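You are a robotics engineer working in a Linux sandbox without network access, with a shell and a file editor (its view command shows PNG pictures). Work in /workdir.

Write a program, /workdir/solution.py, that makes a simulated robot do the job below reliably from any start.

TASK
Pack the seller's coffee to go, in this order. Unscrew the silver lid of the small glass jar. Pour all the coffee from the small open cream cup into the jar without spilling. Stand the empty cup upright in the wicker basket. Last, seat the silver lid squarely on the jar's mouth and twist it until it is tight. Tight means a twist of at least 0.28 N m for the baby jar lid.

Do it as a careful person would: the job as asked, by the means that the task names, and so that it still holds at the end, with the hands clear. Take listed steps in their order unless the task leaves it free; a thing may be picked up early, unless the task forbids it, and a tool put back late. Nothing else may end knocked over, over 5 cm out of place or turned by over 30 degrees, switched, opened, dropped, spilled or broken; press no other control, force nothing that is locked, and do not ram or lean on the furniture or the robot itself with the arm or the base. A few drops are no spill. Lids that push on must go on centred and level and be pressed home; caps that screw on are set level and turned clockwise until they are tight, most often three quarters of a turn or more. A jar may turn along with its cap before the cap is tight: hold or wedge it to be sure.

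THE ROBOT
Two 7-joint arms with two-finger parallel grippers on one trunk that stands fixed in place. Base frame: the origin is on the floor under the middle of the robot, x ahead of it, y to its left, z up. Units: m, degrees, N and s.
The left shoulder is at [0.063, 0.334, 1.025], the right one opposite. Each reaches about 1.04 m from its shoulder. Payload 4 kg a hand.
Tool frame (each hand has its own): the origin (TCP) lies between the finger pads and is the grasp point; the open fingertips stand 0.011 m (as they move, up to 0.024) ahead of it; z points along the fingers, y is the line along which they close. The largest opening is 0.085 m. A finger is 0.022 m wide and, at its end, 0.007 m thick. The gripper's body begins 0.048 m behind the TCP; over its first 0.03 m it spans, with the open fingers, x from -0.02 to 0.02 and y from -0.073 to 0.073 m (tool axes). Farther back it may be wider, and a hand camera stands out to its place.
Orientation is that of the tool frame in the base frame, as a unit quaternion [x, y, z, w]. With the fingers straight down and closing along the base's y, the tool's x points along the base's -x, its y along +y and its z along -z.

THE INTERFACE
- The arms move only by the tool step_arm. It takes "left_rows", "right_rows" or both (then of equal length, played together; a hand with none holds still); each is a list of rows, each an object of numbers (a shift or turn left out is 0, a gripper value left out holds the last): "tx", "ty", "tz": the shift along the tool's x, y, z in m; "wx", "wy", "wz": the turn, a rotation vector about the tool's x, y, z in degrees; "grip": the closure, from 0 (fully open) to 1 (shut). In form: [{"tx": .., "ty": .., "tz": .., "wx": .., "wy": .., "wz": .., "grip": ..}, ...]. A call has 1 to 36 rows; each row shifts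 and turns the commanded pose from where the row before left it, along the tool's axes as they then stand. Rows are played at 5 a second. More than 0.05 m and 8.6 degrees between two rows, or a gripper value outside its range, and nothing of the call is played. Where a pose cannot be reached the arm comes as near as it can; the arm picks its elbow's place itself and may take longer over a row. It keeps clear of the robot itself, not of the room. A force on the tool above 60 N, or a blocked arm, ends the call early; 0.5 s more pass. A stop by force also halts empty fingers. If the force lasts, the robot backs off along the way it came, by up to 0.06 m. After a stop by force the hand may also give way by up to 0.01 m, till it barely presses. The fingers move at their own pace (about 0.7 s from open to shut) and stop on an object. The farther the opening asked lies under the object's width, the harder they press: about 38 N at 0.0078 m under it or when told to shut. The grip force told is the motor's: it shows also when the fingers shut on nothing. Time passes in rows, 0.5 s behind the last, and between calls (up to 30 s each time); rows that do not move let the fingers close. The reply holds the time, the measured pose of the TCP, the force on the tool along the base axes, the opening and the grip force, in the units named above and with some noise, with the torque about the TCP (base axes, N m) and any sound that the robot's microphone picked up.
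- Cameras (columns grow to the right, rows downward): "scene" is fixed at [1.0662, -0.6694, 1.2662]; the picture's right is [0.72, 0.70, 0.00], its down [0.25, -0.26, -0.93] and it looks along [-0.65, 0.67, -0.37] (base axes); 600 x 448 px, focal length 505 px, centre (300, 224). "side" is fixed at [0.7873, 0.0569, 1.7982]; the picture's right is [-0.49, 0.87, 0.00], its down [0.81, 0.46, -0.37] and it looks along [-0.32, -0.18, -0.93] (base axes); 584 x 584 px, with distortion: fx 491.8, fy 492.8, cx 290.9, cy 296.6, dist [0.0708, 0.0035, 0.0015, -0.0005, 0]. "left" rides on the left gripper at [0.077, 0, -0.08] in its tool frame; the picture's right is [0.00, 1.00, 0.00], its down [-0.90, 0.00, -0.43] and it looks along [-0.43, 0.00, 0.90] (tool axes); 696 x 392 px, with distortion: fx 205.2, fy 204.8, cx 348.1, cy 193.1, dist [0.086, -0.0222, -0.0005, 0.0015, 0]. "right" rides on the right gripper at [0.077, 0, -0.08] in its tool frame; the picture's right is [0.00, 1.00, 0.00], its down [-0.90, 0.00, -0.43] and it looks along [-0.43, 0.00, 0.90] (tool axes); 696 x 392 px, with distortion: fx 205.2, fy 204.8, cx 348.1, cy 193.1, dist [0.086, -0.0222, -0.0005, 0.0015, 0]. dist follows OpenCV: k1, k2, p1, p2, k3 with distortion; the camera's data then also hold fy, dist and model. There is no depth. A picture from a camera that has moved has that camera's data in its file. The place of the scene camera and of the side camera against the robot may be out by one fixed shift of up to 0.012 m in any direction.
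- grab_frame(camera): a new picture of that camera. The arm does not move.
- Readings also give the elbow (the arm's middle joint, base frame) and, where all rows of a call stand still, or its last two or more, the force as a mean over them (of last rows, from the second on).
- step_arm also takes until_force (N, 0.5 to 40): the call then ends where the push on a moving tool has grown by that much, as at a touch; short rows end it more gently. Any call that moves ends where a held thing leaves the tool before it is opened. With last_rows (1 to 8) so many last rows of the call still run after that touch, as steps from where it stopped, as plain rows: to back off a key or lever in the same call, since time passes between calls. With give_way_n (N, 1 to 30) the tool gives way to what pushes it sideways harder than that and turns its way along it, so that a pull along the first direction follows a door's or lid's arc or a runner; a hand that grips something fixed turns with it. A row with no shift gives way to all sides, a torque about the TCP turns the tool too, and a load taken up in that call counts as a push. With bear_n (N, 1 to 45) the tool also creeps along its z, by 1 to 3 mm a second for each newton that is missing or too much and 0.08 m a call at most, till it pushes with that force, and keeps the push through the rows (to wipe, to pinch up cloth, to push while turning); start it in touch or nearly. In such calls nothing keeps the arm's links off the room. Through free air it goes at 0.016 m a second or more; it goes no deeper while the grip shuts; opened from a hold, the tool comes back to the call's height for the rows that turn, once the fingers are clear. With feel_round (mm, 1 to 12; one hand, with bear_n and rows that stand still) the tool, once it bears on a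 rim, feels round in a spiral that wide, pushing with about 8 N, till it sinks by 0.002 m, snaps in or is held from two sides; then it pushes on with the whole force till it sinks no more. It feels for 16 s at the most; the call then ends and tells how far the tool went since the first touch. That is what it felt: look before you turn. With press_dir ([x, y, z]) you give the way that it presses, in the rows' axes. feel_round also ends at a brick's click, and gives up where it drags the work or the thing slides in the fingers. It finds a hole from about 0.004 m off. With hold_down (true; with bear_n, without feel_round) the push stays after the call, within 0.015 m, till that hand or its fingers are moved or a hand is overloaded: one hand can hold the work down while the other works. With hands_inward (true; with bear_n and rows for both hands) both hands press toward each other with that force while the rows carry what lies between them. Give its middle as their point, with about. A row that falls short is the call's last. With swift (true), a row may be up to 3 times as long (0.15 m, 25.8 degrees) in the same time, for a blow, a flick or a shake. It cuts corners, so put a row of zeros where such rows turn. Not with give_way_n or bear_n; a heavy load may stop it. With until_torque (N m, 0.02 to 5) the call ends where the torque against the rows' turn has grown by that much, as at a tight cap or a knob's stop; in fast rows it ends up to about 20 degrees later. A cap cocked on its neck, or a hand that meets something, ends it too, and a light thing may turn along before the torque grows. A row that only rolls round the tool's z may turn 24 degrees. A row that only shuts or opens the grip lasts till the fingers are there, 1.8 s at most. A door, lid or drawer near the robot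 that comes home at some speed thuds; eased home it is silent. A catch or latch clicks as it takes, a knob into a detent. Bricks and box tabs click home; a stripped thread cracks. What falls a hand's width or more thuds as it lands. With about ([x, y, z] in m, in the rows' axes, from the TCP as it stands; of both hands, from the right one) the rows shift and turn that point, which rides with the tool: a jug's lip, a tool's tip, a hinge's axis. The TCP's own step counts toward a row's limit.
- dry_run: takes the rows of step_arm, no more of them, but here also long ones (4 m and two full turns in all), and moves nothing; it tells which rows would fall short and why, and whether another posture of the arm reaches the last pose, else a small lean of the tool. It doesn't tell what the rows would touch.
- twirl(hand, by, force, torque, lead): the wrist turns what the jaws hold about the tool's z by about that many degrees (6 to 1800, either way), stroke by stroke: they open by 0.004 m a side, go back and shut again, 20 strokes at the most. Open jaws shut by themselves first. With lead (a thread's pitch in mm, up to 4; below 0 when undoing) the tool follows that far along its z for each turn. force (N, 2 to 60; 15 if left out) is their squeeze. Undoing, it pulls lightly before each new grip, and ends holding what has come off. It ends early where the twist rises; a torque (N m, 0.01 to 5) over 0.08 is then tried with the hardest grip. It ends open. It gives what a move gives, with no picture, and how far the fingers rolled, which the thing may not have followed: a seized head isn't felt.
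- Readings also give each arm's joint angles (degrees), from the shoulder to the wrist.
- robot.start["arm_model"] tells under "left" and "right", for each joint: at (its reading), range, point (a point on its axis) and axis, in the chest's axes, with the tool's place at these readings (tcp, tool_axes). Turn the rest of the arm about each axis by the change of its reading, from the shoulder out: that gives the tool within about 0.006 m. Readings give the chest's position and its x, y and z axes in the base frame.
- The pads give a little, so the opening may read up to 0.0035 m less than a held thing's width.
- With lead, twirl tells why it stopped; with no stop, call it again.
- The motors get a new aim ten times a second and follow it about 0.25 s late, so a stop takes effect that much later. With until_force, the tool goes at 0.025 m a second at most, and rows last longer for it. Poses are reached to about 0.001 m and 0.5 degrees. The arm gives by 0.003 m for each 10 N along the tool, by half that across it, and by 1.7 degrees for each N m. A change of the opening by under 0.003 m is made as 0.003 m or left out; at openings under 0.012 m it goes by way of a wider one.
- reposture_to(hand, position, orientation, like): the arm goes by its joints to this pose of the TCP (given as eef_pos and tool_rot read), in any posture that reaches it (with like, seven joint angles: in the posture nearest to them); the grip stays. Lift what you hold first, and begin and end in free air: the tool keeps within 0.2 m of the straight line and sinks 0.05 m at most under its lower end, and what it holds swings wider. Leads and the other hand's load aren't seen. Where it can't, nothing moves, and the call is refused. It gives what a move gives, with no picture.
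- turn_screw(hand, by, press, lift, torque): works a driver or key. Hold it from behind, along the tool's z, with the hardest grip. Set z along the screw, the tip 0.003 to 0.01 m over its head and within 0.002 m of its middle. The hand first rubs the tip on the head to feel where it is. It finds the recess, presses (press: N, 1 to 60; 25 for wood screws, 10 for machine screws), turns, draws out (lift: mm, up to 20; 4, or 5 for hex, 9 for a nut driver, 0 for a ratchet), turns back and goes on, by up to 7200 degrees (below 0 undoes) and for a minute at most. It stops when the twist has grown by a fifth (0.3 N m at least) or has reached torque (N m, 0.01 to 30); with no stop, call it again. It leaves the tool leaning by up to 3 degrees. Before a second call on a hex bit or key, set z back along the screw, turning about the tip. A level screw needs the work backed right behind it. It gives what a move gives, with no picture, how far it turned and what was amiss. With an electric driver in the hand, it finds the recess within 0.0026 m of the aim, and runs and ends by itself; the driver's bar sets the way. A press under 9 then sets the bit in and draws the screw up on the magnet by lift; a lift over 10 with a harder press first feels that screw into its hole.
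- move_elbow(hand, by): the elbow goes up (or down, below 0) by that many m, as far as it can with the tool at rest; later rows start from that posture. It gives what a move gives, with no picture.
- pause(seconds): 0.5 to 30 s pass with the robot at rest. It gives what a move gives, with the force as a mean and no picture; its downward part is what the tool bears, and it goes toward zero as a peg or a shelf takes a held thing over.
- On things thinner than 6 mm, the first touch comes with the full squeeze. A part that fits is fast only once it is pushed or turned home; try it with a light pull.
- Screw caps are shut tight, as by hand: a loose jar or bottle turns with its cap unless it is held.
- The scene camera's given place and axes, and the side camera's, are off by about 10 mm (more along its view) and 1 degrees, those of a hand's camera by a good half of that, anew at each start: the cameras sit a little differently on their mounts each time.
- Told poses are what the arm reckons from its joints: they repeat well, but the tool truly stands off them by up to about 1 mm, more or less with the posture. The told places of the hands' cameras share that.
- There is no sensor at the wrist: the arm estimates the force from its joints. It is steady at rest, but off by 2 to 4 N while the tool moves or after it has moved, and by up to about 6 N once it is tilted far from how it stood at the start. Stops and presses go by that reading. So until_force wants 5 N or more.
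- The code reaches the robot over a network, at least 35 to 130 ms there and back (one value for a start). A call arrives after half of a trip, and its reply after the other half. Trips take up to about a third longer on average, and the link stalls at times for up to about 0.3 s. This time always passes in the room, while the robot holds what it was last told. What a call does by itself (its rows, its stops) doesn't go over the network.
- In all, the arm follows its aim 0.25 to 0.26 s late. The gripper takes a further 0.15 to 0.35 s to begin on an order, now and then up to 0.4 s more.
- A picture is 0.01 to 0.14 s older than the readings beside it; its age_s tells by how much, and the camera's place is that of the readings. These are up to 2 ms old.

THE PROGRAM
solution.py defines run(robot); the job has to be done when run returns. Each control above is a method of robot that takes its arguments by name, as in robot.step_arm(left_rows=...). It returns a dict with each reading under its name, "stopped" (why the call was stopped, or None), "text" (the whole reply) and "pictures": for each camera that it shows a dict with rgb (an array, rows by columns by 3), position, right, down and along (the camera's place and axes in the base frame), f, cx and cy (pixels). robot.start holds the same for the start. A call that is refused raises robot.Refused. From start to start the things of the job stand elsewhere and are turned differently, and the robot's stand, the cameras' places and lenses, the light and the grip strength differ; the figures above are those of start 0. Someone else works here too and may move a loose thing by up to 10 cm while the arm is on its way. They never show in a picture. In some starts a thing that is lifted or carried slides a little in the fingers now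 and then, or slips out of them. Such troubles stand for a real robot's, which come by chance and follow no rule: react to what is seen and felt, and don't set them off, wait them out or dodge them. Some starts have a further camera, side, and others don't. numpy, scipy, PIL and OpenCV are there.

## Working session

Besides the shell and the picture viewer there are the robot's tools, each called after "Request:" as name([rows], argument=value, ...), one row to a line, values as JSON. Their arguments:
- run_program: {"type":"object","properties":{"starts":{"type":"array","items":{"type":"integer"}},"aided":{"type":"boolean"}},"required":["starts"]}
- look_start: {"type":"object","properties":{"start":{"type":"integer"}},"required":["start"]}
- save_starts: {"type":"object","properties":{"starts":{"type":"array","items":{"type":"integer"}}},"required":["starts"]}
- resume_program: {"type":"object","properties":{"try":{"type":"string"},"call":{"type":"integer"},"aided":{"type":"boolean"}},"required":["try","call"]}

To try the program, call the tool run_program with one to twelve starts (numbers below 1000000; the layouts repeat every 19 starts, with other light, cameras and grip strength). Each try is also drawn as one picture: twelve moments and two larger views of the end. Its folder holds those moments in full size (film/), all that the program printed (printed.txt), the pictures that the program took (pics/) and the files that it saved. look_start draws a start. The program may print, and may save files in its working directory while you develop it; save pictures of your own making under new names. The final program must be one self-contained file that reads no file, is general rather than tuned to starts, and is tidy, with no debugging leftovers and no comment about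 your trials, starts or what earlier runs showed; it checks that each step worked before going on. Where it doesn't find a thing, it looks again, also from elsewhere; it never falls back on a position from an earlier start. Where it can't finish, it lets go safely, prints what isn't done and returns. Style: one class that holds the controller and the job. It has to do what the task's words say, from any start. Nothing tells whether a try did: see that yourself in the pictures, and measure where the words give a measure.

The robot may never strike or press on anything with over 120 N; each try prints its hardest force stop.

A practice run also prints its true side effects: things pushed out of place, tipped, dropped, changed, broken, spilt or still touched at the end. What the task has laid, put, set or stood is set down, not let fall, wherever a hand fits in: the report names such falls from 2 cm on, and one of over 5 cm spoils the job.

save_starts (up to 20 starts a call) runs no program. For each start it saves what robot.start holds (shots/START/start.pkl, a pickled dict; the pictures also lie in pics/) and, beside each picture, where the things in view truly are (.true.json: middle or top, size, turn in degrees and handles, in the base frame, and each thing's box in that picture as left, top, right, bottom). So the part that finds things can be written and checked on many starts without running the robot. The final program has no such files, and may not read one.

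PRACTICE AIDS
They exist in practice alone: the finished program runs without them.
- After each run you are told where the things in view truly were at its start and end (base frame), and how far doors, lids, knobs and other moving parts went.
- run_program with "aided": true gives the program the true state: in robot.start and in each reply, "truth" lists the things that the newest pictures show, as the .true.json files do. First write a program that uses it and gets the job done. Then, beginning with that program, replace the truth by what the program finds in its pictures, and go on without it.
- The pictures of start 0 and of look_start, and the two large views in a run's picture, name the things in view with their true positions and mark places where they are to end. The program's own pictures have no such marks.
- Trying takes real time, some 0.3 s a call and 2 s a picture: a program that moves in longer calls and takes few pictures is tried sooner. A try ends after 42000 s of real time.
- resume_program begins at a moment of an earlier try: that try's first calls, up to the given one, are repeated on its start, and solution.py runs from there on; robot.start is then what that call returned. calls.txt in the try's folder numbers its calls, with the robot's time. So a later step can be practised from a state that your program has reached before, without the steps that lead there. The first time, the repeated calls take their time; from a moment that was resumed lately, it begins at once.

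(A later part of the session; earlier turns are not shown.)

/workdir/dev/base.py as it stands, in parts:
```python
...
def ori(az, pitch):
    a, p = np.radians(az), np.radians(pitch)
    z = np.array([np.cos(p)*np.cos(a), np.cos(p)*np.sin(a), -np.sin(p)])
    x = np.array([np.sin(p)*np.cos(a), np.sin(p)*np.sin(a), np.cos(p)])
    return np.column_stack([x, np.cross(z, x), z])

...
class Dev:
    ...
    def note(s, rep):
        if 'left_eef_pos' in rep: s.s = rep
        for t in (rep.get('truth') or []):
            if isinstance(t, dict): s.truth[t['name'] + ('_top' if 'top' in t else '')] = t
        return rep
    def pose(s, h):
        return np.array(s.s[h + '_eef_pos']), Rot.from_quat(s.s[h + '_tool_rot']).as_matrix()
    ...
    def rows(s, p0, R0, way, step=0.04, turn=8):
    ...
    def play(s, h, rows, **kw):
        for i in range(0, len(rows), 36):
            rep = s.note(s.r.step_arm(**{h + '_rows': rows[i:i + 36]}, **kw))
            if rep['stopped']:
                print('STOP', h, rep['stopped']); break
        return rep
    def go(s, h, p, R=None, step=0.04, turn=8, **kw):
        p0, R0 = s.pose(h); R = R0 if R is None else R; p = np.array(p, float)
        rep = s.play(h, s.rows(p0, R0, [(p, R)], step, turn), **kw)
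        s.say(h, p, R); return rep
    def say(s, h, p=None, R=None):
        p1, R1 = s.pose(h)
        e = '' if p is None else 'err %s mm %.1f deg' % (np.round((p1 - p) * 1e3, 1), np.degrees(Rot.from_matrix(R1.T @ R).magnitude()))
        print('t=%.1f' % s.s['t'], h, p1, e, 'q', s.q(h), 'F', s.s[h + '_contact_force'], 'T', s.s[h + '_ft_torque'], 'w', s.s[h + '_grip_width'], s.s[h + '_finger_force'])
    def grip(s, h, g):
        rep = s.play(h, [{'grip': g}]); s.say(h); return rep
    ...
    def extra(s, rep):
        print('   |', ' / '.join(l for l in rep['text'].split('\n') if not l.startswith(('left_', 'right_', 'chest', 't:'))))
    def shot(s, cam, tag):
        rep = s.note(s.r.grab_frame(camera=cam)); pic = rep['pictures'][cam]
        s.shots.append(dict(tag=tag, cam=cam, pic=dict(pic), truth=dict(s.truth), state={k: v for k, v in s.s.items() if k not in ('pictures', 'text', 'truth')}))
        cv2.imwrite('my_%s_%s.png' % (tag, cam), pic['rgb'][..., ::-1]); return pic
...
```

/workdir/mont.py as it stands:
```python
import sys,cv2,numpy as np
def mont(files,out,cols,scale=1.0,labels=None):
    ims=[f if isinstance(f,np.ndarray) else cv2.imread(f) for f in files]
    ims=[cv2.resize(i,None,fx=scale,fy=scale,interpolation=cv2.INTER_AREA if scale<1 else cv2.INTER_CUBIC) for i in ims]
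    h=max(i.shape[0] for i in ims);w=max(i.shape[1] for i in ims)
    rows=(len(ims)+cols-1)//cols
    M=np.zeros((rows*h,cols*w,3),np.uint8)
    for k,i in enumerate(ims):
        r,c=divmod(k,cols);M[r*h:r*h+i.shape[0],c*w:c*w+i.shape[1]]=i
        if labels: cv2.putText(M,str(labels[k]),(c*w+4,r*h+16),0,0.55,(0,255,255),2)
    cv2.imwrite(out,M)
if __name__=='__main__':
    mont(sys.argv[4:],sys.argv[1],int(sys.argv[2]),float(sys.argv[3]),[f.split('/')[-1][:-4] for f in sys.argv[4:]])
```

```bash
cd /workdir; r=runs/005_start0; grep -v "joints allow" $r/printed.txt | sed "s/{'name': 'baby jar', .*//; s/'size': \[[^]]*\], //" | cut -c1-210 | head -42; python3 - <<'E'
import cv2
from mont import mont
r='runs/005_start0/'
A=[0,45,55,65,75,85,95,105]
ims=[cv2.imread(r+f'my_p{a}_left.png')[20:280,220:480] for a in A]
mont(ims,'v/a.png',4,1.7,A)
mont([r+f'my_{n}_right.png' for n in ('lid','cup','pre','held','p65','end')],'v/b.png',2,1)
E
```

```text
dict_keys(['stopped', 'text', 't', 'left_eef_pos', 'left_tool_rot', 'left_contact_force', 'left_ft_torque', 'left_grip_width', 'left_finger_force', 'left_joint angles', 'left_elbow', 'right_eef_pos', 'right_too
t=77.3 right [ 0.6599 -0.2503  0.9351] err [-0.1 -0.3  0.1] mm 0.2 deg q [ 4.5 46.  -6.5 57.8  4.7 76.7 -9.8] F [-0.4, 0.5, 0.8] T [-0.18, 0.0, 0.13] w 0.0573 37.3
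t=78.5 right [ 0.6206 -0.2707  0.8409] err [ 0.6 -0.7  0.9] mm 0.3 deg q [ 2.6 45.7 -6.2 77.2  5.2 57.3 -9.4] F [-0.8, 0.0, 2.0] T [-0.04, 0.01, -0.05] w 0.0573 37.1
STOP right stopped in row 13 (right hand): the force on the tool changed by as much as was asked; the commanded pose now lies on the row's line, as far along as the tool got
t=82.1 right [ 0.6201 -0.2696  0.8199] err [0.1 0.4 4.9] mm 0.3 deg q [ 2.6 47.3 -6.1 78.4  5.3 54.6 -9.4] F [-0.4, -0.1, -0.4] T [0.1, 0.0, 0.15] w 0.0573 36.7
{'name': 'baby jar lid', 'centre': [0.62, -0.27, 0.808], 'yaw': 101.0, 'tilt': 0, 'foot_top_z': [0.8, 0.815]}
t=83.5 right [ 0.6202 -0.2696  0.8198]  q [ 2.6 47.3 -6.1 78.4  5.3 54.6 -9.4] F [-0.2, -0.1, -0.7] T [0.1, 0.01, 0.14] w 0.0853 0.1
t=84.7 right [ 0.6202 -0.2688  0.9303] err [0.2 1.2 0.3] mm 0.4 deg q [ 2.8 39.9 -6.3 70.6  4.5 69.6 -8.8] F [-0.9, -1.1, -0.6] T [0.17, -0.04, 0.05] w 0.0853 0.1
t=86.1 left [ 0.6269 -0.1499  0.8269]  q [ 76.8  69.   30.6  82.5 -92.7 -35.8  30.9] F [1.1, -2.4, -4.9] T [-0.04, -0.55, -0.01] w 0.0853 0.0
t=87.5 left [ 0.5494 -0.1499  0.85  ] err [-0.6  0.1  0. ] mm 0.1 deg q [ 84.4  63.5  28.6  91.3 -94.6 -40.9  29.4] F [0.0, -1.9, -4.4] T [0.2, -0.47, 0.05] w 0.0853 0.0
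t=88.9 left [ 0.4803 -0.0798  0.9495] err [ 0.3  0.2 -0.5] mm 0.3 deg q [ 93.5  45.6  31.6 111.1 -91.6 -43.5  28.2] F [2.3, -3.3, -6.4] T [0.2, -0.72, -0.02] w 0.0853 0.0
t=92.1 left [ 5.191e-01 -3.000e-04  9.504e-01] err [-0.9 -0.3  0.4] mm 0.2 deg q [  34.6   53.6   26.   136.    36.6 -102.6  -12.7] F [1.6, -4.1, -3.0] T [-0.32, -0.34, -0.1] w 0.0853 0.0
t=93.5 right [ 0.6556 -0.3803  0.9002] err [-0.4 -0.3  0.2] mm 0.5 deg q [ -3.5  36.7  -0.1  84.4   4.4  44.6 -15.7] F [-1.6, -0.7, -1.1] T [-0.04, -0.04, 0.08] w 0.0853 0.1
{'name': 'snack cup', 'centre': [0.696, -0.38, 0.826], 'yaw': 164.0, 'tilt': 0, 'foot_top_z': [0.8, 0.852]}
t=96.0 right [ 0.6385 -0.3638  0.8954] err [-0.4 -0.2  0.3] mm 0.4 deg q [ 37.6  43.   43.9 130.2   1.6 -37.6 -34.3] F [-1.7, -0.9, -2.1] T [0.13, -0.29, 0.04] w 0.0853 0.0
t=97.0 right [ 0.6559 -0.369   0.8532] err [ 0.7 -0.7 -1.3] mm 0.4 deg q [ 34.5  51.   40.9 127.4  -0.9 -42.4 -36.3] F [-0.6, -1.4, 1.4] T [0.22, 0.25, 0.09] w 0.0853 0.0
t=98.6 right [ 0.6957 -0.3793  0.8291] err [-0.3  0.7  1.1] mm 0.3 deg q [ 29.7  55.1  38.4 119.7   0.9 -40.3 -37.3] F [-1.9, -0.6, -1.4] T [-0.14, -0.23, 0.02] w 0.0853 0.1
t=100.7 right [ 0.6956 -0.3797  0.8284]  q [ 29.6  55.2  38.4 119.8   0.9 -40.3 -37.3] F [-2.3, -1.3, -1.2] T [-0.06, -0.24, 0.05] w 0.0535 19.2
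t=101.9 right [ 0.6956 -0.3796  0.8284]  q [ 29.6  55.2  38.4 119.8   0.9 -40.3 -37.3] F [-2.5, -1.3, -1.1] T [-0.08, -0.22, 0.05] w 0.0535 36.6
{'name': 'snack cup', 'centre': [0.696, -0.38, 0.826], 'yaw': 164.0, 'tilt': 0, 'foot_top_z': [0.8, 0.852]}
t=104.5 right [ 0.6956 -0.3798  0.9193] err [-0.4  0.2  1.3] mm 0.1 deg q [ 31.3  41.1  40.8 119.2   5.2 -27.9 -33.4] F [-0.7, -0.7, -2.3] T [0.07, -0.18, -0.13] w 0.0535 36.7
{'name': 'snack cup', 'centre': [0.696, -0.38, 0.916], 'yaw': 164.0, 'tilt': 0, 'foot_top_z': [0.89, 0.943]}
t=107.7 right [ 0.6238 -0.1908  0.903 ] err [ 0.2 -0.4  0. ] mm 0.2 deg q [ 13.6  38.6  25.5 123.   60.6 -57.8 -30.9] F [-0.8, -2.6, 0.9] T [0.01, 0.2, -0.13] w 0.0535 36.7
t=113.2 right [ 0.6236 -0.1976  0.9023] err [ 0.6  0.1 -0.3] mm 0.4 deg q [ 31.6  30.1  28.9 118.1  68.5 -19.8 -35.1] F [-2.1, -1.1, -0.6] T [0.14, -0.22, -0.07] w 0.0535 36.7
30 {'name': 'snack cup', 'centre': [0.623, -0.197, 0.899], 'yaw': -144.0, 'tilt': 29, 'foot_top_z': [0.856, 0.942]} 
t=116.6 right [ 0.6232 -0.1965  0.9028] err [ 0.2  0.6 -0.3] mm 0.3 deg q [ 47.9  32.9  40.6 113.5 110.9 -10.1 -77.1] F [-0.8, -0.8, -2.5] T [0.1, -0.11, 0.01] w 0.0535 37.0
45 {'name': 'snack cup', 'centre': [0.623, -0.197, 0.9], 'yaw': -149.0, 'tilt': 45, 'foot_top_z': [0.852, 0.947]} 
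t=119.1 right [ 0.6223 -0.1953  0.9061] err [-0.9 -0.1 -0.3] mm 0.4 deg q [ 65.1  43.5  62.7 109.6 124.4 -20.3 -94.1] F [-0.6, 0.3, -2.7] T [0.01, -0.13, -0.12] w 0.0535 36.2
55 {'name': 'snack cup', 'centre': [0.622, -0.197, 0.903], 'yaw': -155.0, 'tilt': 55, 'foot_top_z': [0.854, 0.951]} 
t=121.7 right [ 0.6238 -0.1923  0.912 ] err [ 0.3 -0.3 -0.3] mm 0.5 deg q [  72.2   52.7   73.   105.4  131.4  -27.7 -102.3] F [-1.7, -0.9, -0.7] T [0.15, -0.09, 0.05] w 0.0535 35.9
65 {'name': 'snack cup', 'centre': [0.623, -0.195, 0.909], 'yaw': -162.0, 'tilt': 64, 'foot_top_z': [0.861, 0.957]} 
t=124.2 right [ 0.624  -0.1877  0.9176] err [ 0.1  0.1 -0. ] mm 0.3 deg q [  76.5   62.1   80.2  100.2  138.   -35.5 -108.6] F [-1.0, 2.0, -1.8] T [-0.36, -0.24, -0.13] w 0.0535 35.9
75 {'name': 'snack cup', 'centre': [0.624, -0.191, 0.915], 'yaw': -170.0, 'tilt': 75, 'foot_top_z': [0.868, 0.961]} 
t=126.9 right [ 0.6244 -0.1825  0.9215] err [ 0.1  0.1 -0.6] mm 0.3 deg q [  78.2   69.1   83.7   94.9  144.6  -41.9 -113.5] F [-1.5, -1.2, 0.9] T [0.34, 0.01, 0.23] w 0.0535 35.2
85 {'name': 'snack cup', 'centre': [0.624, -0.186, 0.919], 'yaw': -180.0, 'tilt': 85, 'foot_top_z': [0.876, 0.962]} 
t=129.4 right [ 0.6248 -0.1761  0.9264] err [-0.   0.4  0.9] mm 0.4 deg q [  79.5   76.    86.9   90.3  149.1  -47.3 -116.1] F [-1.0, -1.9, -1.4] T [0.28, -0.11, 0.2] w 0.0535 35.5
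95 {'name': 'snack cup', 'centre': [0.625, -0.18, 0.925], 'yaw': 171.0, 'tilt': 94, 'foot_top_z': [0.882, 0.968]} 
t=132.0 right [ 0.6249 -0.1757  0.9261] err [-0.5 -5.8 -1.8] mm 8.5 deg q [  79.3   77.3   87.4   88.9  150.   -49.  -116.8] F [0.3, -2.8, -0.8] T [0.31, -0.02, 0.18] w 0.0535 35.8
105 {'name': 'snack cup', 'centre': [0.625, -0.18, 0.924], 'yaw': 168.0, 'tilt': 96, 'foot_top_z': [0.881, 0.968]} 
t=133.1 right [ 0.6249 -0.1757  0.926 ] err [ -1.1 -13.   -3. ] mm 18.5 deg q [  79.3   77.3   87.4   88.9  150.   -49.  -116.8] F [0.3, -2.8, -0.8] T [0.3, -0.02, 0.18] w 0.0535 36.1
115 {'name': 'snack cup', 'centre': [0.625, -0.18, 0.924], 'yaw': 168.0, 'tilt': 96, 'foot_top_z': [0.881, 0.968]} 
```

View /workdir/v/a.png

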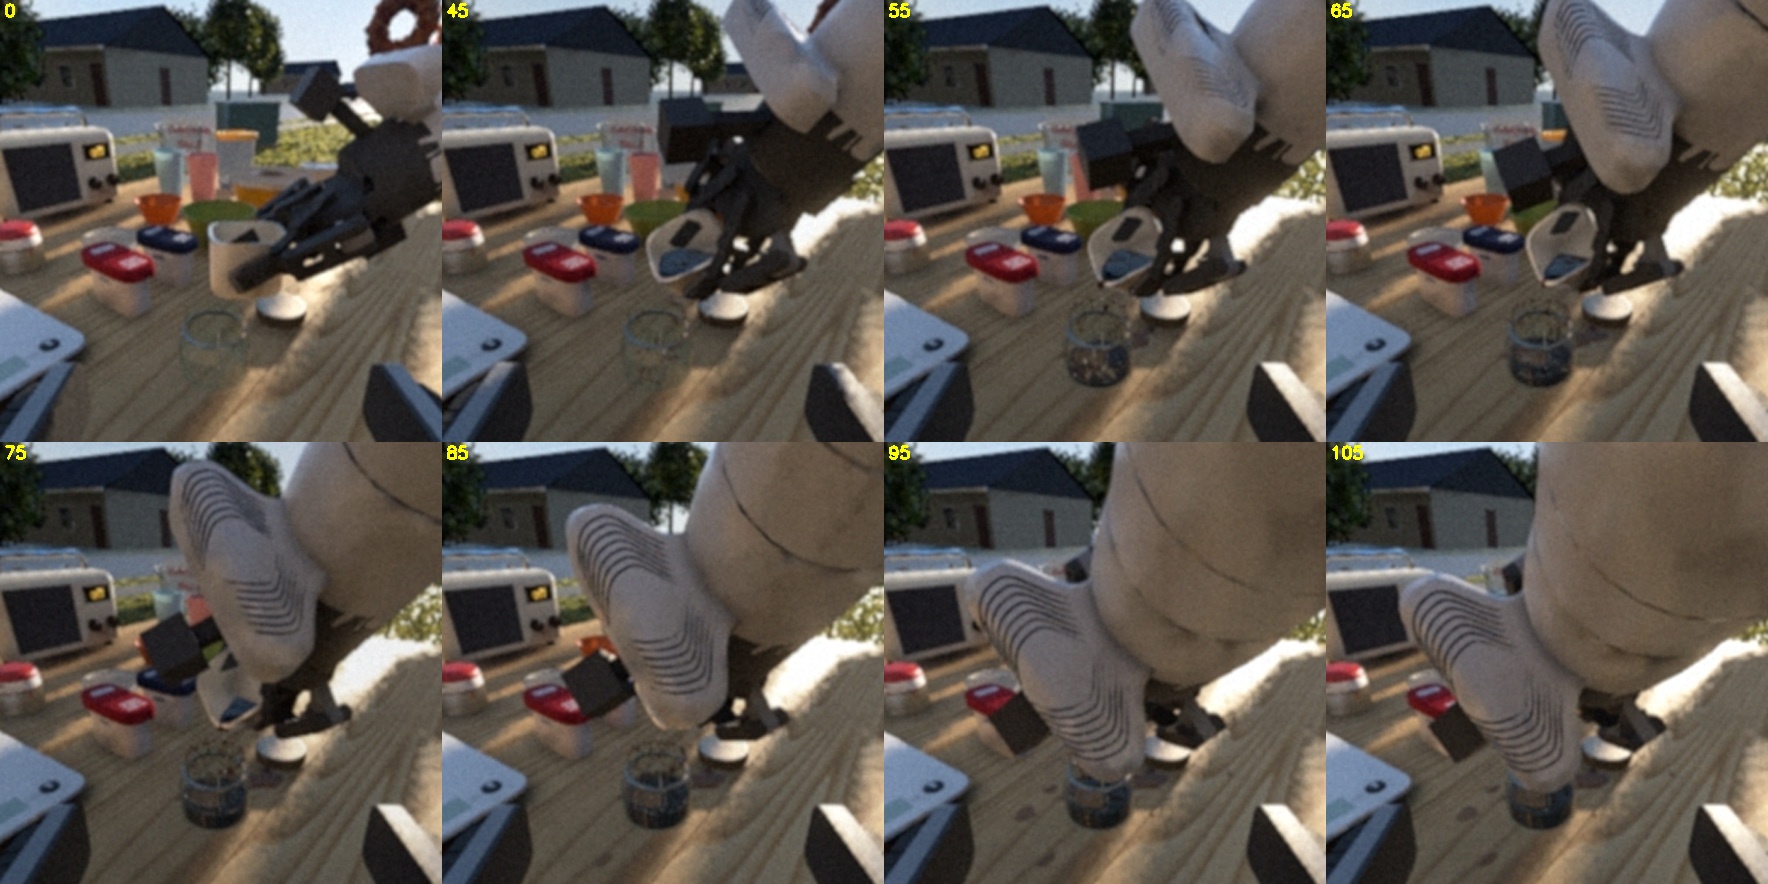

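View /workdir/v/b.png

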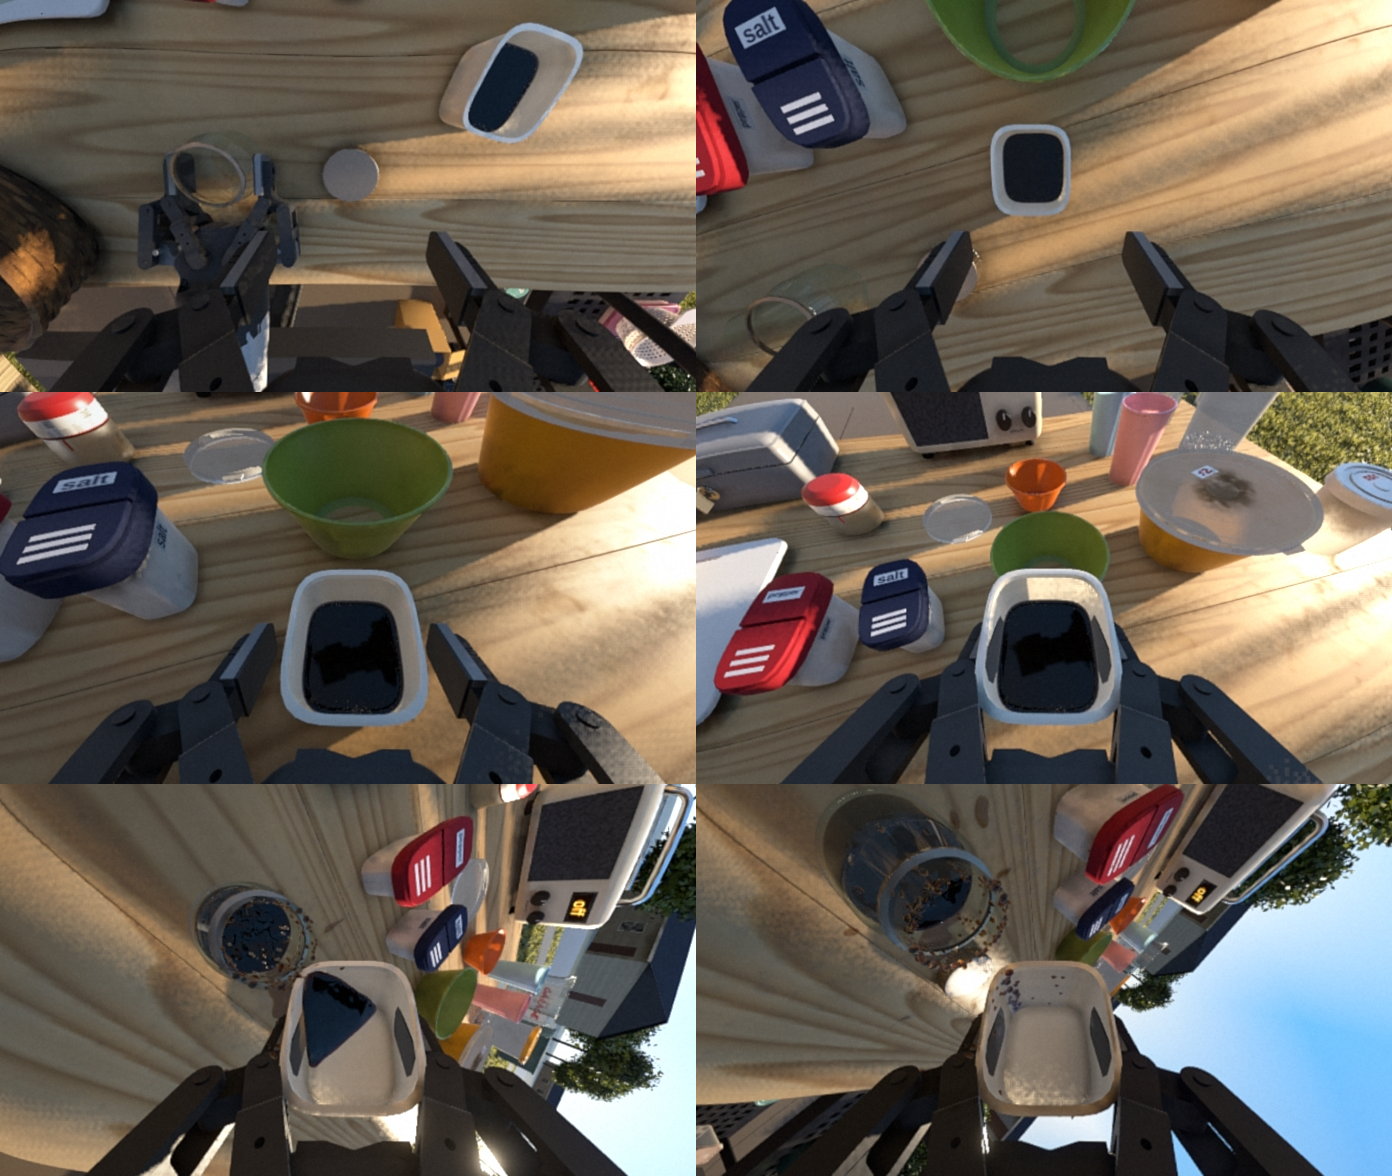

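```bash
cd /workdir; python3 - <<'E'
import cv2
from mont import mont
r='runs/005_start0/'
A=[45,55,75,85]
ims=[cv2.imread(r+f'my_p{a}_left.png')[130:260,290:420] for a in A]+[cv2.resize(cv2.imread(r+f'my_p{a}_right.png')[50:310,170:430],(130,130)) for a in []]
ims=[cv2.resize(i,(450,450),interpolation=cv2.INTER_CUBIC) for i in ims]+[cv2.resize(cv2.imread(r+f'my_p{a}_right.png')[50:330,160:440],(450,450),interpolation=cv2.INTER_CUBIC) for a in A]
ims=[((i/255.)**0.7*255).astype('uint8') for i in ims]
mont(ims,'v/a.png',4,1,A+A)
E
cat > dev/vis.py <<'E'
import numpy as np, cv2
def project(pic, P):
    P = np.asarray(P, float) - pic['position']
    z = P @ pic['along']; x = P @ pic['right'] / z; y = P @ pic['down'] / z
    k1, k2, p1, p2, k3 = pic.get('dist', np.zeros(5))
    r2 = x * x + y * y; g = 1 + r2 * (k1 + r2 * (k2 + r2 * k3))
    u = x * g + 2 * p1 * x * y + p2 * (r2 + 2 * x * x); v = y * g + p1 * (r2 + 2 * y * y) + 2 * p2 * x * y
    return np.stack([pic['cx'] + pic['f'] * u, pic['cy'] + pic.get('fy', pic['f']) * v], -1)
def plan(pic, c, z, half, res, yaw=0):
    n = int(round(half / res)); g = np.arange(-n, n + 1) * res
    A, B = np.meshgrid(g, g, indexing='ij'); a = np.radians(yaw)
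    P = np.stack([c[0] + A * np.cos(a) - B * np.sin(a), c[1] + A * np.sin(a) + B * np.cos(a), np.full(A.shape, z)], -1)
    uv = project(pic, P).astype('f4')
    return cv2.remap(pic['rgb'], uv[..., 0], uv[..., 1], cv2.INTER_CUBIC)
E
python3 - <<'E'
import sys; sys.path.insert(0,'dev')
from vis import *; import pickle
from mont import mont
S={s['tag']+s['cam']:s for s in pickle.load(open('runs/005_start0/shots.pkl','rb'))}
S4={s['tag']+s['cam']:s for s in pickle.load(open('runs/004_start0/shots.pkl','rb'))}
ims=[]
for s,c,z,y in ((S['cupright'],(0.696,-0.38),0.852,-16),(S['preright'],(0.696,-0.38),0.852,-16),(S['lidright'],(0.696,-0.38),0.852,-16),(S4['eleft'],(0.63,-0.15),0.862,0)):
    im=plan(s['pic'],c,z,0.045,0.0002,y)[...,::-1].copy()
    for k in range(-4,5):
        for j in range(-4,5): cv2.circle(im,(225+50*k,225+50*j),1,(0,0,255),-1)
    ims.append(im)
mont(ims,'v/b.png',4,1)
E
```

```text
(no output)
```

View /workdir/v/a.png

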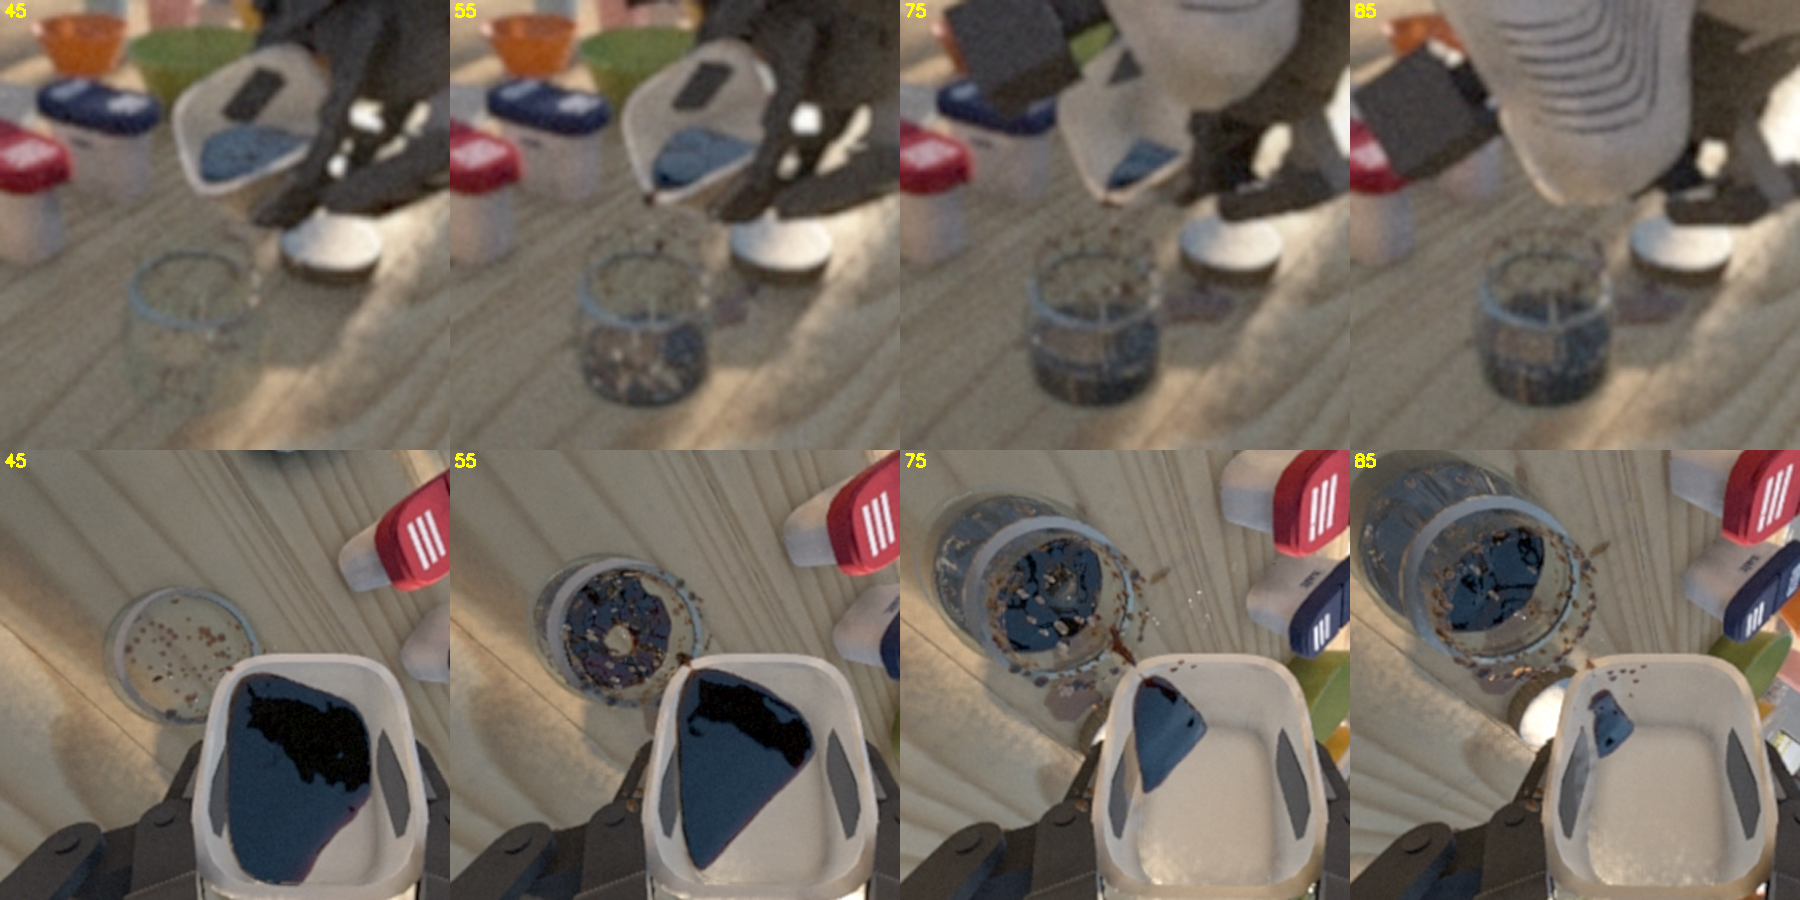

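View /workdir/v/b.png

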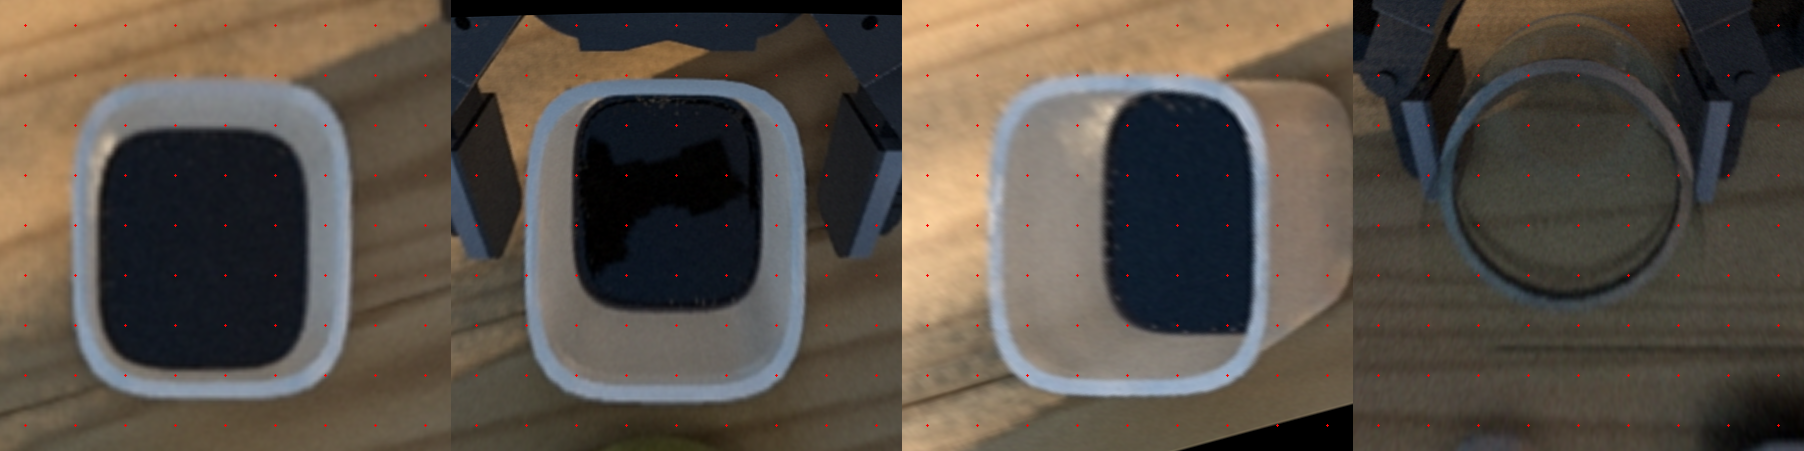

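```bash
cd /workdir; sed -n 17,26p runs/005_start0/calls.txt; sed -n 50,62p runs/005_start0/calls.txt; cat > dev/e5.py <<'E'
def run(robot):
    d = Dev(robot)
    jar = np.array([0.63, -0.15, 0.862])
    R = ori(-16, 32)
    rep = d.note(robot.move_elbow(hand='right', by=0.2)); d.say('right'); d.extra(rep)
    d.go('left', [0.62, 0.03, 0.95], ori(-85, 5))
    f = np.array([np.cos(np.radians(-16)), np.sin(np.radians(-16)), 0]); l = np.array([-f[1], f[0], 0]); u = np.array([0, 0, 1.])
    dd = (f + l) / np.sqrt(2)
    lip = 0.016 * f + 0.012 * l + 0.015 * dd + 0.024 * u
    def at(a):
        M = Rot.from_rotvec(np.cross(u, dd) * np.radians(a)).as_matrix()
        z = (M @ R)[:, 2]
        Y = Rot.from_rotvec(u * (np.radians(18) - np.arctan2(z[1], z[0]))).as_matrix(); M = Y @ M
        h = np.interp(a, [0, 30, 50, 70, 120], HH)
        return jar + [0, 0, h] - BACK * (Y @ dd) - M @ lip, M @ R
    d.go('right', *at(0), step=0.02, turn=5)
    d.shot('left', 'p0')
    p0, R0 = d.pose('right')
    rep = d.play('right', d.rows(p0, R0, [at(b) for b in np.arange(5, 26, 5)]))
    p0, R0 = d.pose('right')
    rep = d.play('right', d.rows(p0, R0, [at(b) for b in np.arange(25 + RATE, 113, RATE)], turn=8.5)); d.say('right'); d.extra(rep)
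    d.note(robot.pause(seconds=2))
    d.shot('left', 'end'); d.shot('right', 'end')
HH = [0.06, 0.042, 0.027, 0.02, 0.02]; BACK = 0.004; RATE = 3
E
cat dev/base.py dev/e5.py > solution.py
```

```text
17 40.1 s step_arm
18 42.9 s step_arm
19 44.8 s step_arm
20 48.4 s step_arm
21 49.6 s step_arm
22 50.5 s step_arm
23 51.7 s step_arm
24 54.3 s step_arm
25 56.3 s step_arm
26 59.7 s step_arm
50 96.0 s step_arm
51 97.0 s step_arm
52 98.6 s step_arm
53 98.8 s grab_frame
54 100.7 s step_arm
55 101.9 s step_arm
56 104.5 s step_arm
57 104.6 s grab_frame
58 107.7 s step_arm
59 107.8 s grab_frame
60 113.2 s step_arm
61 113.4 s grab_frame
62 113.5 s grab_frame
```

Request:
resume_program(try="005_start0", call=57, aided=true)

```text
start 0: the program ran to its end; ended at 122 s after 9 calls; force stops 0; side effects: red cup is still touched; picture: runs/006_start0/film.png
truly, at the start (base frame, m): baby jar middle [0.63, -0.15, 0.831], turned 180.0 degrees; snack cup middle [0.696, -0.38, 0.826], turned 164.0 degrees; wicker basket top [0.549, 0.137, 0.807], turned -104.0 degrees; wicker basket middle [0.549, 0.137, 0.841], turned -104.0 degrees; baby jar lid middle [0.63, -0.15, 0.858], turned 180.0 degrees
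truly, at the end (base frame, m): baby jar middle [0.63, -0.15, 0.831], turned -180.0 degrees; snack cup middle [0.643, -0.157, 0.922], turned -132.0 degrees; wicker basket top [0.549, 0.137, 0.807], turned -104.0 degrees; pepper-labeled shaker flap middle [0.766, -0.178, 0.865], turned to -0.0 degrees (shut 0.0, open 120.0); baby jar lid middle [0.62, -0.27, 0.807], turned 101.0 degrees; pepper-labeled shaker top middle [0.79, -0.18, 0.858], turned 175.0 degrees; wicker basket middle [0.549, 0.137, 0.841], turned -104.0 degrees; pepper-labeled shaker middle [0.79, -0.18, 0.83], turned 175.0 degrees; salt-labeled shaker flap middle [0.77, -0.267, 0.865], turned to -0.0 degrees (shut 0.0, open 120.0); kitchen scale tare button middle [0.764, -0.07, 0.819], slid to -0.0 (shut 0.0, open 0.002); scale power switch middle [0.764, 0.052, 0.822], slid to 0.0 (shut 0.0, open 0.008); salt-labeled shaker top middle [0.79, -0.265, 0.858], turned -176.0 degrees; salt-labeled shaker middle [0.79, -0.265, 0.83], turned -176.0 degrees; coin middle [0.76, 0.15, 0.801], turned 180.0 degrees; coin middle [0.76, 0.195, 0.801], turned -110.0 degrees; kitchen scale middle [0.85, -0.015, 0.809], turned -90.0 degrees
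truly, parts that move: pepper-labeled shaker flap turns from 0 (shut) to 120 (open) degrees: -0 at the start, -0 to -0 on the way, -0 at the end; kitchen scale tare button slides from 0 (shut) to 2 (open) mm: -0 at the start, -0 to -0 on the way, -0 at the end; salt-labeled shaker flap turns from 0 (shut) to 120 (open) degrees: -0 at the start, -0 to -0 on the way, -0 at the end; scale power switch slides from 0 (shut) to 8 (open) mm: 0 at the start, 0 to 0 on the way, 0 at the end
t=106.8 right [ 0.6962 -0.3795  0.9192]  q [ 15.4  36.3  17.2 118.5 -18.1 -29.5  -2.1] F [-1.7, -2.1, -2.0] T [0.19, -0.16, 0.1] w 0.0535 36.2
   | right hand out of reach, approached as far as the arm can: row 1
t=108.2 left [0.62   0.0305 0.95  ] err [0.  0.5 0. ] mm 0.5 deg q [  15.9   62.2   29.2   88.1   73.5 -103.6  -37. ] F [1.9, -3.2, -0.6] T [0.03, 0.08, -0.48] w 0.0853 0.0
t=111.2 right [ 0.6095 -0.183   0.8974] err [-0.4  0.3 -0.6] mm 0.2 deg q [ 13.7  35.2   1.9 133.1   7.5 -46.5  -3.1] F [-0.7, -2.1, -0.3] T [0.1, 0.07, 0.19] w 0.0535 36.4
t=119.4 right [ 0.6411 -0.157   0.9231]  q [ 47.9  49.1  46.7 132.6  16.6 -66.5  98.5] F [-2.3, -1.4, 0.0] T [0.12, 0.03, -0.09] w 0.0535 35.9
   | right joints allow a turn about the tool's z of: [360.0, -180.0]
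```

```bash
cd /workdir; r=runs/006_start0; python3 mont.py v/a.png 2 1.2 $r/my_end_left.png $r/my_end_right.png; cat $r/calls.txt | tail -10
```

```text
57 104.6 s grab_frame
58 106.8 s move_elbow
59 108.2 s step_arm
60 111.2 s step_arm
61 111.3 s grab_frame
62 113.0 s step_arm
63 119.4 s step_arm
64 122.1 s pause
65 122.2 s grab_frame
66 122.4 s grab_frame
```

View /workdir/v/a.png

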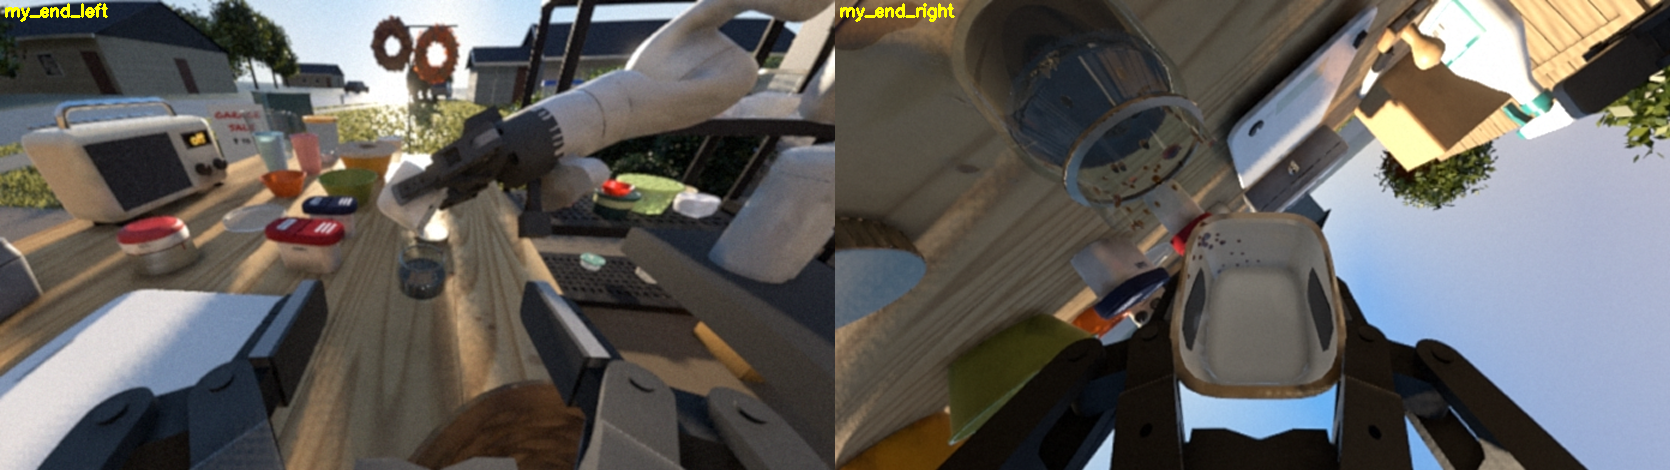

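```bash
cd /workdir; cat > dev/e6.py <<'E'
def run(robot):
    d = Dev(robot)
    d.shot('left', 'a')
    def T(tag=''):
        a, b = d.truth['baby jar'], d.truth['baby jar lid']; p, R = d.pose('right')
        print(tag, 'tcp', p, 'Fz', d.s['right_contact_force'][2], 'Tz', d.s['right_ft_torque'][2], 'LTz', d.s['left_ft_torque'][2], 'jar', a['centre'], a['yaw'], 'lid', b['centre'], b['yaw'], b['tilt'])
    d.say = lambda *a: None
    for off in ((0, 0), (0.002, 0), (0, 0.0035), (-0.005, 0)):
        c = np.array([0.63 + off[0], -0.15 + off[1]])
        d.go('right', [*c, 0.89], ori(40, 90), step=0.01)
        d.go('right', [*c, 0.866], step=0.001, until_force=6); T(off)
        if off[1]:
            rep = d.note(robot.step_arm(right_rows=[{}] * 4, bear_n=10, feel_round=4)); d.extra(rep); T('feel')
        p, R = d.pose('right')
        d.go('right', p + [0, 0, 0.015], step=0.003); T(' up')
    c = np.array([0.63, -0.15])
    d.go('right', [*c, 0.89], ori(40, 90), step=0.01)
    d.go('right', [*c, 0.866], step=0.001, until_force=6); T('seat')
    for k in range(6):
        rep = d.note(robot.step_arm(right_rows=[{'wz': 4}] * 20, bear_n=6, until_torque=0.3)); T('turn'); 
        if rep['stopped']: d.extra(rep); break
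        d.grip('right', 0.16)
        p, R = d.pose('right')
        d.go('right', [*c, p[2]], ori(40, 90)); d.grip('right', 1)
    for k in range(5):
        rep = d.play('right', [{'wz': 1}]); T('more'); d.extra(rep)
    d.grip('right', 0); T('open')
    d.shot('left', 'b')
E
cat dev/base.py dev/e6.py > solution.py
```

```text
(no output)
```

Request:
resume_program(try="004_start0", call=37, aided=true)

```text
start 0: the program ran to its end; ended at 152 s after 32 calls; force stops 0; side effects: jar is still touched; picture: runs/007_start0/film.png
truly, at the start (base frame, m): baby jar middle [0.63, -0.15, 0.831], turned 180.0 degrees; snack cup middle [0.696, -0.38, 0.826], turned 164.0 degrees; wicker basket top [0.549, 0.137, 0.807], turned -104.0 degrees; wicker basket middle [0.549, 0.137, 0.841], turned -104.0 degrees; baby jar lid middle [0.63, -0.15, 0.858], turned 180.0 degrees
truly, at the end (base frame, m): baby jar middle [0.632, -0.15, 0.831], turned -179.0 degrees; snack cup middle [0.696, -0.38, 0.826], turned 164.0 degrees; wicker basket top [0.549, 0.137, 0.807], turned -104.0 degrees; baby jar lid middle [0.633, -0.15, 0.859], turned -55.0 degrees; pepper-labeled shaker flap middle [0.766, -0.178, 0.865], turned to -0.0 degrees (shut 0.0, open 120.0); kitchen scale tare button middle [0.764, -0.07, 0.819], slid to -0.0 (shut 0.0, open 0.002); pepper-labeled shaker middle [0.79, -0.18, 0.83], turned 175.0 degrees; pepper-labeled shaker top middle [0.79, -0.18, 0.858], turned 175.0 degrees; salt-labeled shaker flap middle [0.77, -0.267, 0.865], turned to -0.0 degrees (shut 0.0, open 120.0); salt-labeled shaker middle [0.79, -0.265, 0.83], turned -176.0 degrees; salt-labeled shaker top middle [0.79, -0.265, 0.858], turned -176.0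 degrees; scale power switch middle [0.764, 0.052, 0.822], slid to 0.0 (shut 0.0, open 0.008); kitchen scale middle [0.85, -0.015, 0.809], turned -90.0 degrees; wicker basket middle [0.549, 0.137, 0.841], turned -104.0 degrees; serving bowl middle [0.81, -0.415, 0.83], turned 180.0 degrees; coin middle [0.76, 0.15, 0.801], turned 180.0 degrees
truly, parts that move: pepper-labeled shaker flap turns from 0 (shut) to 120 (open) degrees: -0 at the start, -0 to -0 on the way, -0 at the end; kitchen scale tare button slides from 0 (shut) to 2 (open) mm: -0 at the start, -0 to -0 on the way, -0 at the end; salt-labeled shaker flap turns from 0 (shut) to 120 (open) degrees: -0 at the start, -0 to -0 on the way, -0 at the end; scale power switch slides from 0 (shut) to 8 (open) mm: 0 at the start, 0 to 0 on the way, 0 at the end
 Tz -0.07 LTz 0.12 jar [0.632, -0.148, 0.831] -179.0 lid [0.632, -0.148, 0.876] 142.0 0
STOP right stopped in row 14 (right hand): the force on the tool changed by as much as was asked; the commanded pose now lies on the row's line, as far along as the tool got
(-0.005, 0) tcp [ 0.6261 -0.1504  0.8795] Fz 3.1 Tz 0.15 LTz 0.12 jar [0.632, -0.148, 0.831] -179.0 lid [0.625, -0.151, 0.87] 142.0 0
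 up tcp [ 0.6251 -0.1501  0.8945] Fz 0.2 Tz -0.01 LTz 0.13 jar [0.632, -0.148, 0.831] -179.0 lid [0.625, -0.15, 0.885] 142.0 0
STOP right stopped in row 16 (right hand): the force on the tool changed by as much as was asked; the commanded pose now lies on the row's line, as far along as the tool got
seat tcp [ 0.6301 -0.15    0.8793] Fz 0.8 Tz 0.05 LTz 0.18 jar [0.632, -0.148, 0.831] -179.0 lid [0.63, -0.15, 0.87] 142.0 1
turn tcp [ 0.631  -0.149   0.8704] Fz 5.4 Tz 0.17 LTz -0.27 jar [0.63, -0.15, 0.831] -179.0 lid [0.63, -0.15, 0.861] 62.0 0
turn tcp [ 0.6289 -0.1472  0.8664] Fz 6.8 Tz 0.08 LTz -0.11 jar [0.632, -0.151, 0.831] -179.0 lid [0.632, -0.151, 0.86] -18.0 0
turn tcp [ 0.6274 -0.1505  0.862 ] Fz 2.7 Tz 0.03 LTz 0.16 jar [0.632, -0.151, 0.831] -179.0 lid [0.632, -0.151, 0.86] -51.0 0
   | right joints allow a turn about the tool's z of: [190.0, -220.0] / stopped in row 10 (right hand): the torque grew by the amount asked; the commanded pose is now the measured one
more tcp [ 0.6274 -0.1503  0.862 ] Fz 1.3 Tz 0.19 LTz -0.07 jar [0.632, -0.15, 0.831] -180.0 lid [0.632, -0.15, 0.859] -52.0 0
   | right joints allow a turn about the tool's z of: [190.0, -220.0]
more tcp [ 0.6275 -0.1505  0.862 ] Fz 1.2 Tz 0.24 LTz -0.11 jar [0.633, -0.151, 0.831] -180.0 lid [0.633, -0.151, 0.859] -53.0 0
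   | right joints allow a turn about the tool's z of: [190.0, -220.0]
more tcp [ 0.6275 -0.1507  0.862 ] Fz 1.3 Tz 0.37 LTz -0.22 jar [0.632, -0.151, 0.831] 180.0 lid [0.633, -0.151, 0.859] -53.0 0
   | right joints allow a turn about the tool's z of: [190.0, -220.0]
more tcp [ 0.6275 -0.1507  0.862 ] Fz 1.9 Tz 0.42 LTz -0.3 jar [0.632, -0.151, 0.831] 180.0 lid [0.633, -0.151, 0.859] -54.0 0
   | right joints allow a turn about the tool's z of: [180.0, -220.0]
more tcp [ 0.6275 -0.1506  0.862 ] Fz 0.8 Tz 0.41 LTz -0.32 jar [0.632, -0.151, 0.831] 180.0 lid [0.633, -0.151, 0.859] -55.0 0
   | right joints allow a turn about the tool's z of: [180.0, -220.0]
open tcp [ 0.6275 -0.1507  0.8619] Fz 0.8 Tz -0.02 LTz 0.0 jar [0.632, -0.15, 0.831] -179.0 lid [0.632, -0.15, 0.859] -55.0 0
```

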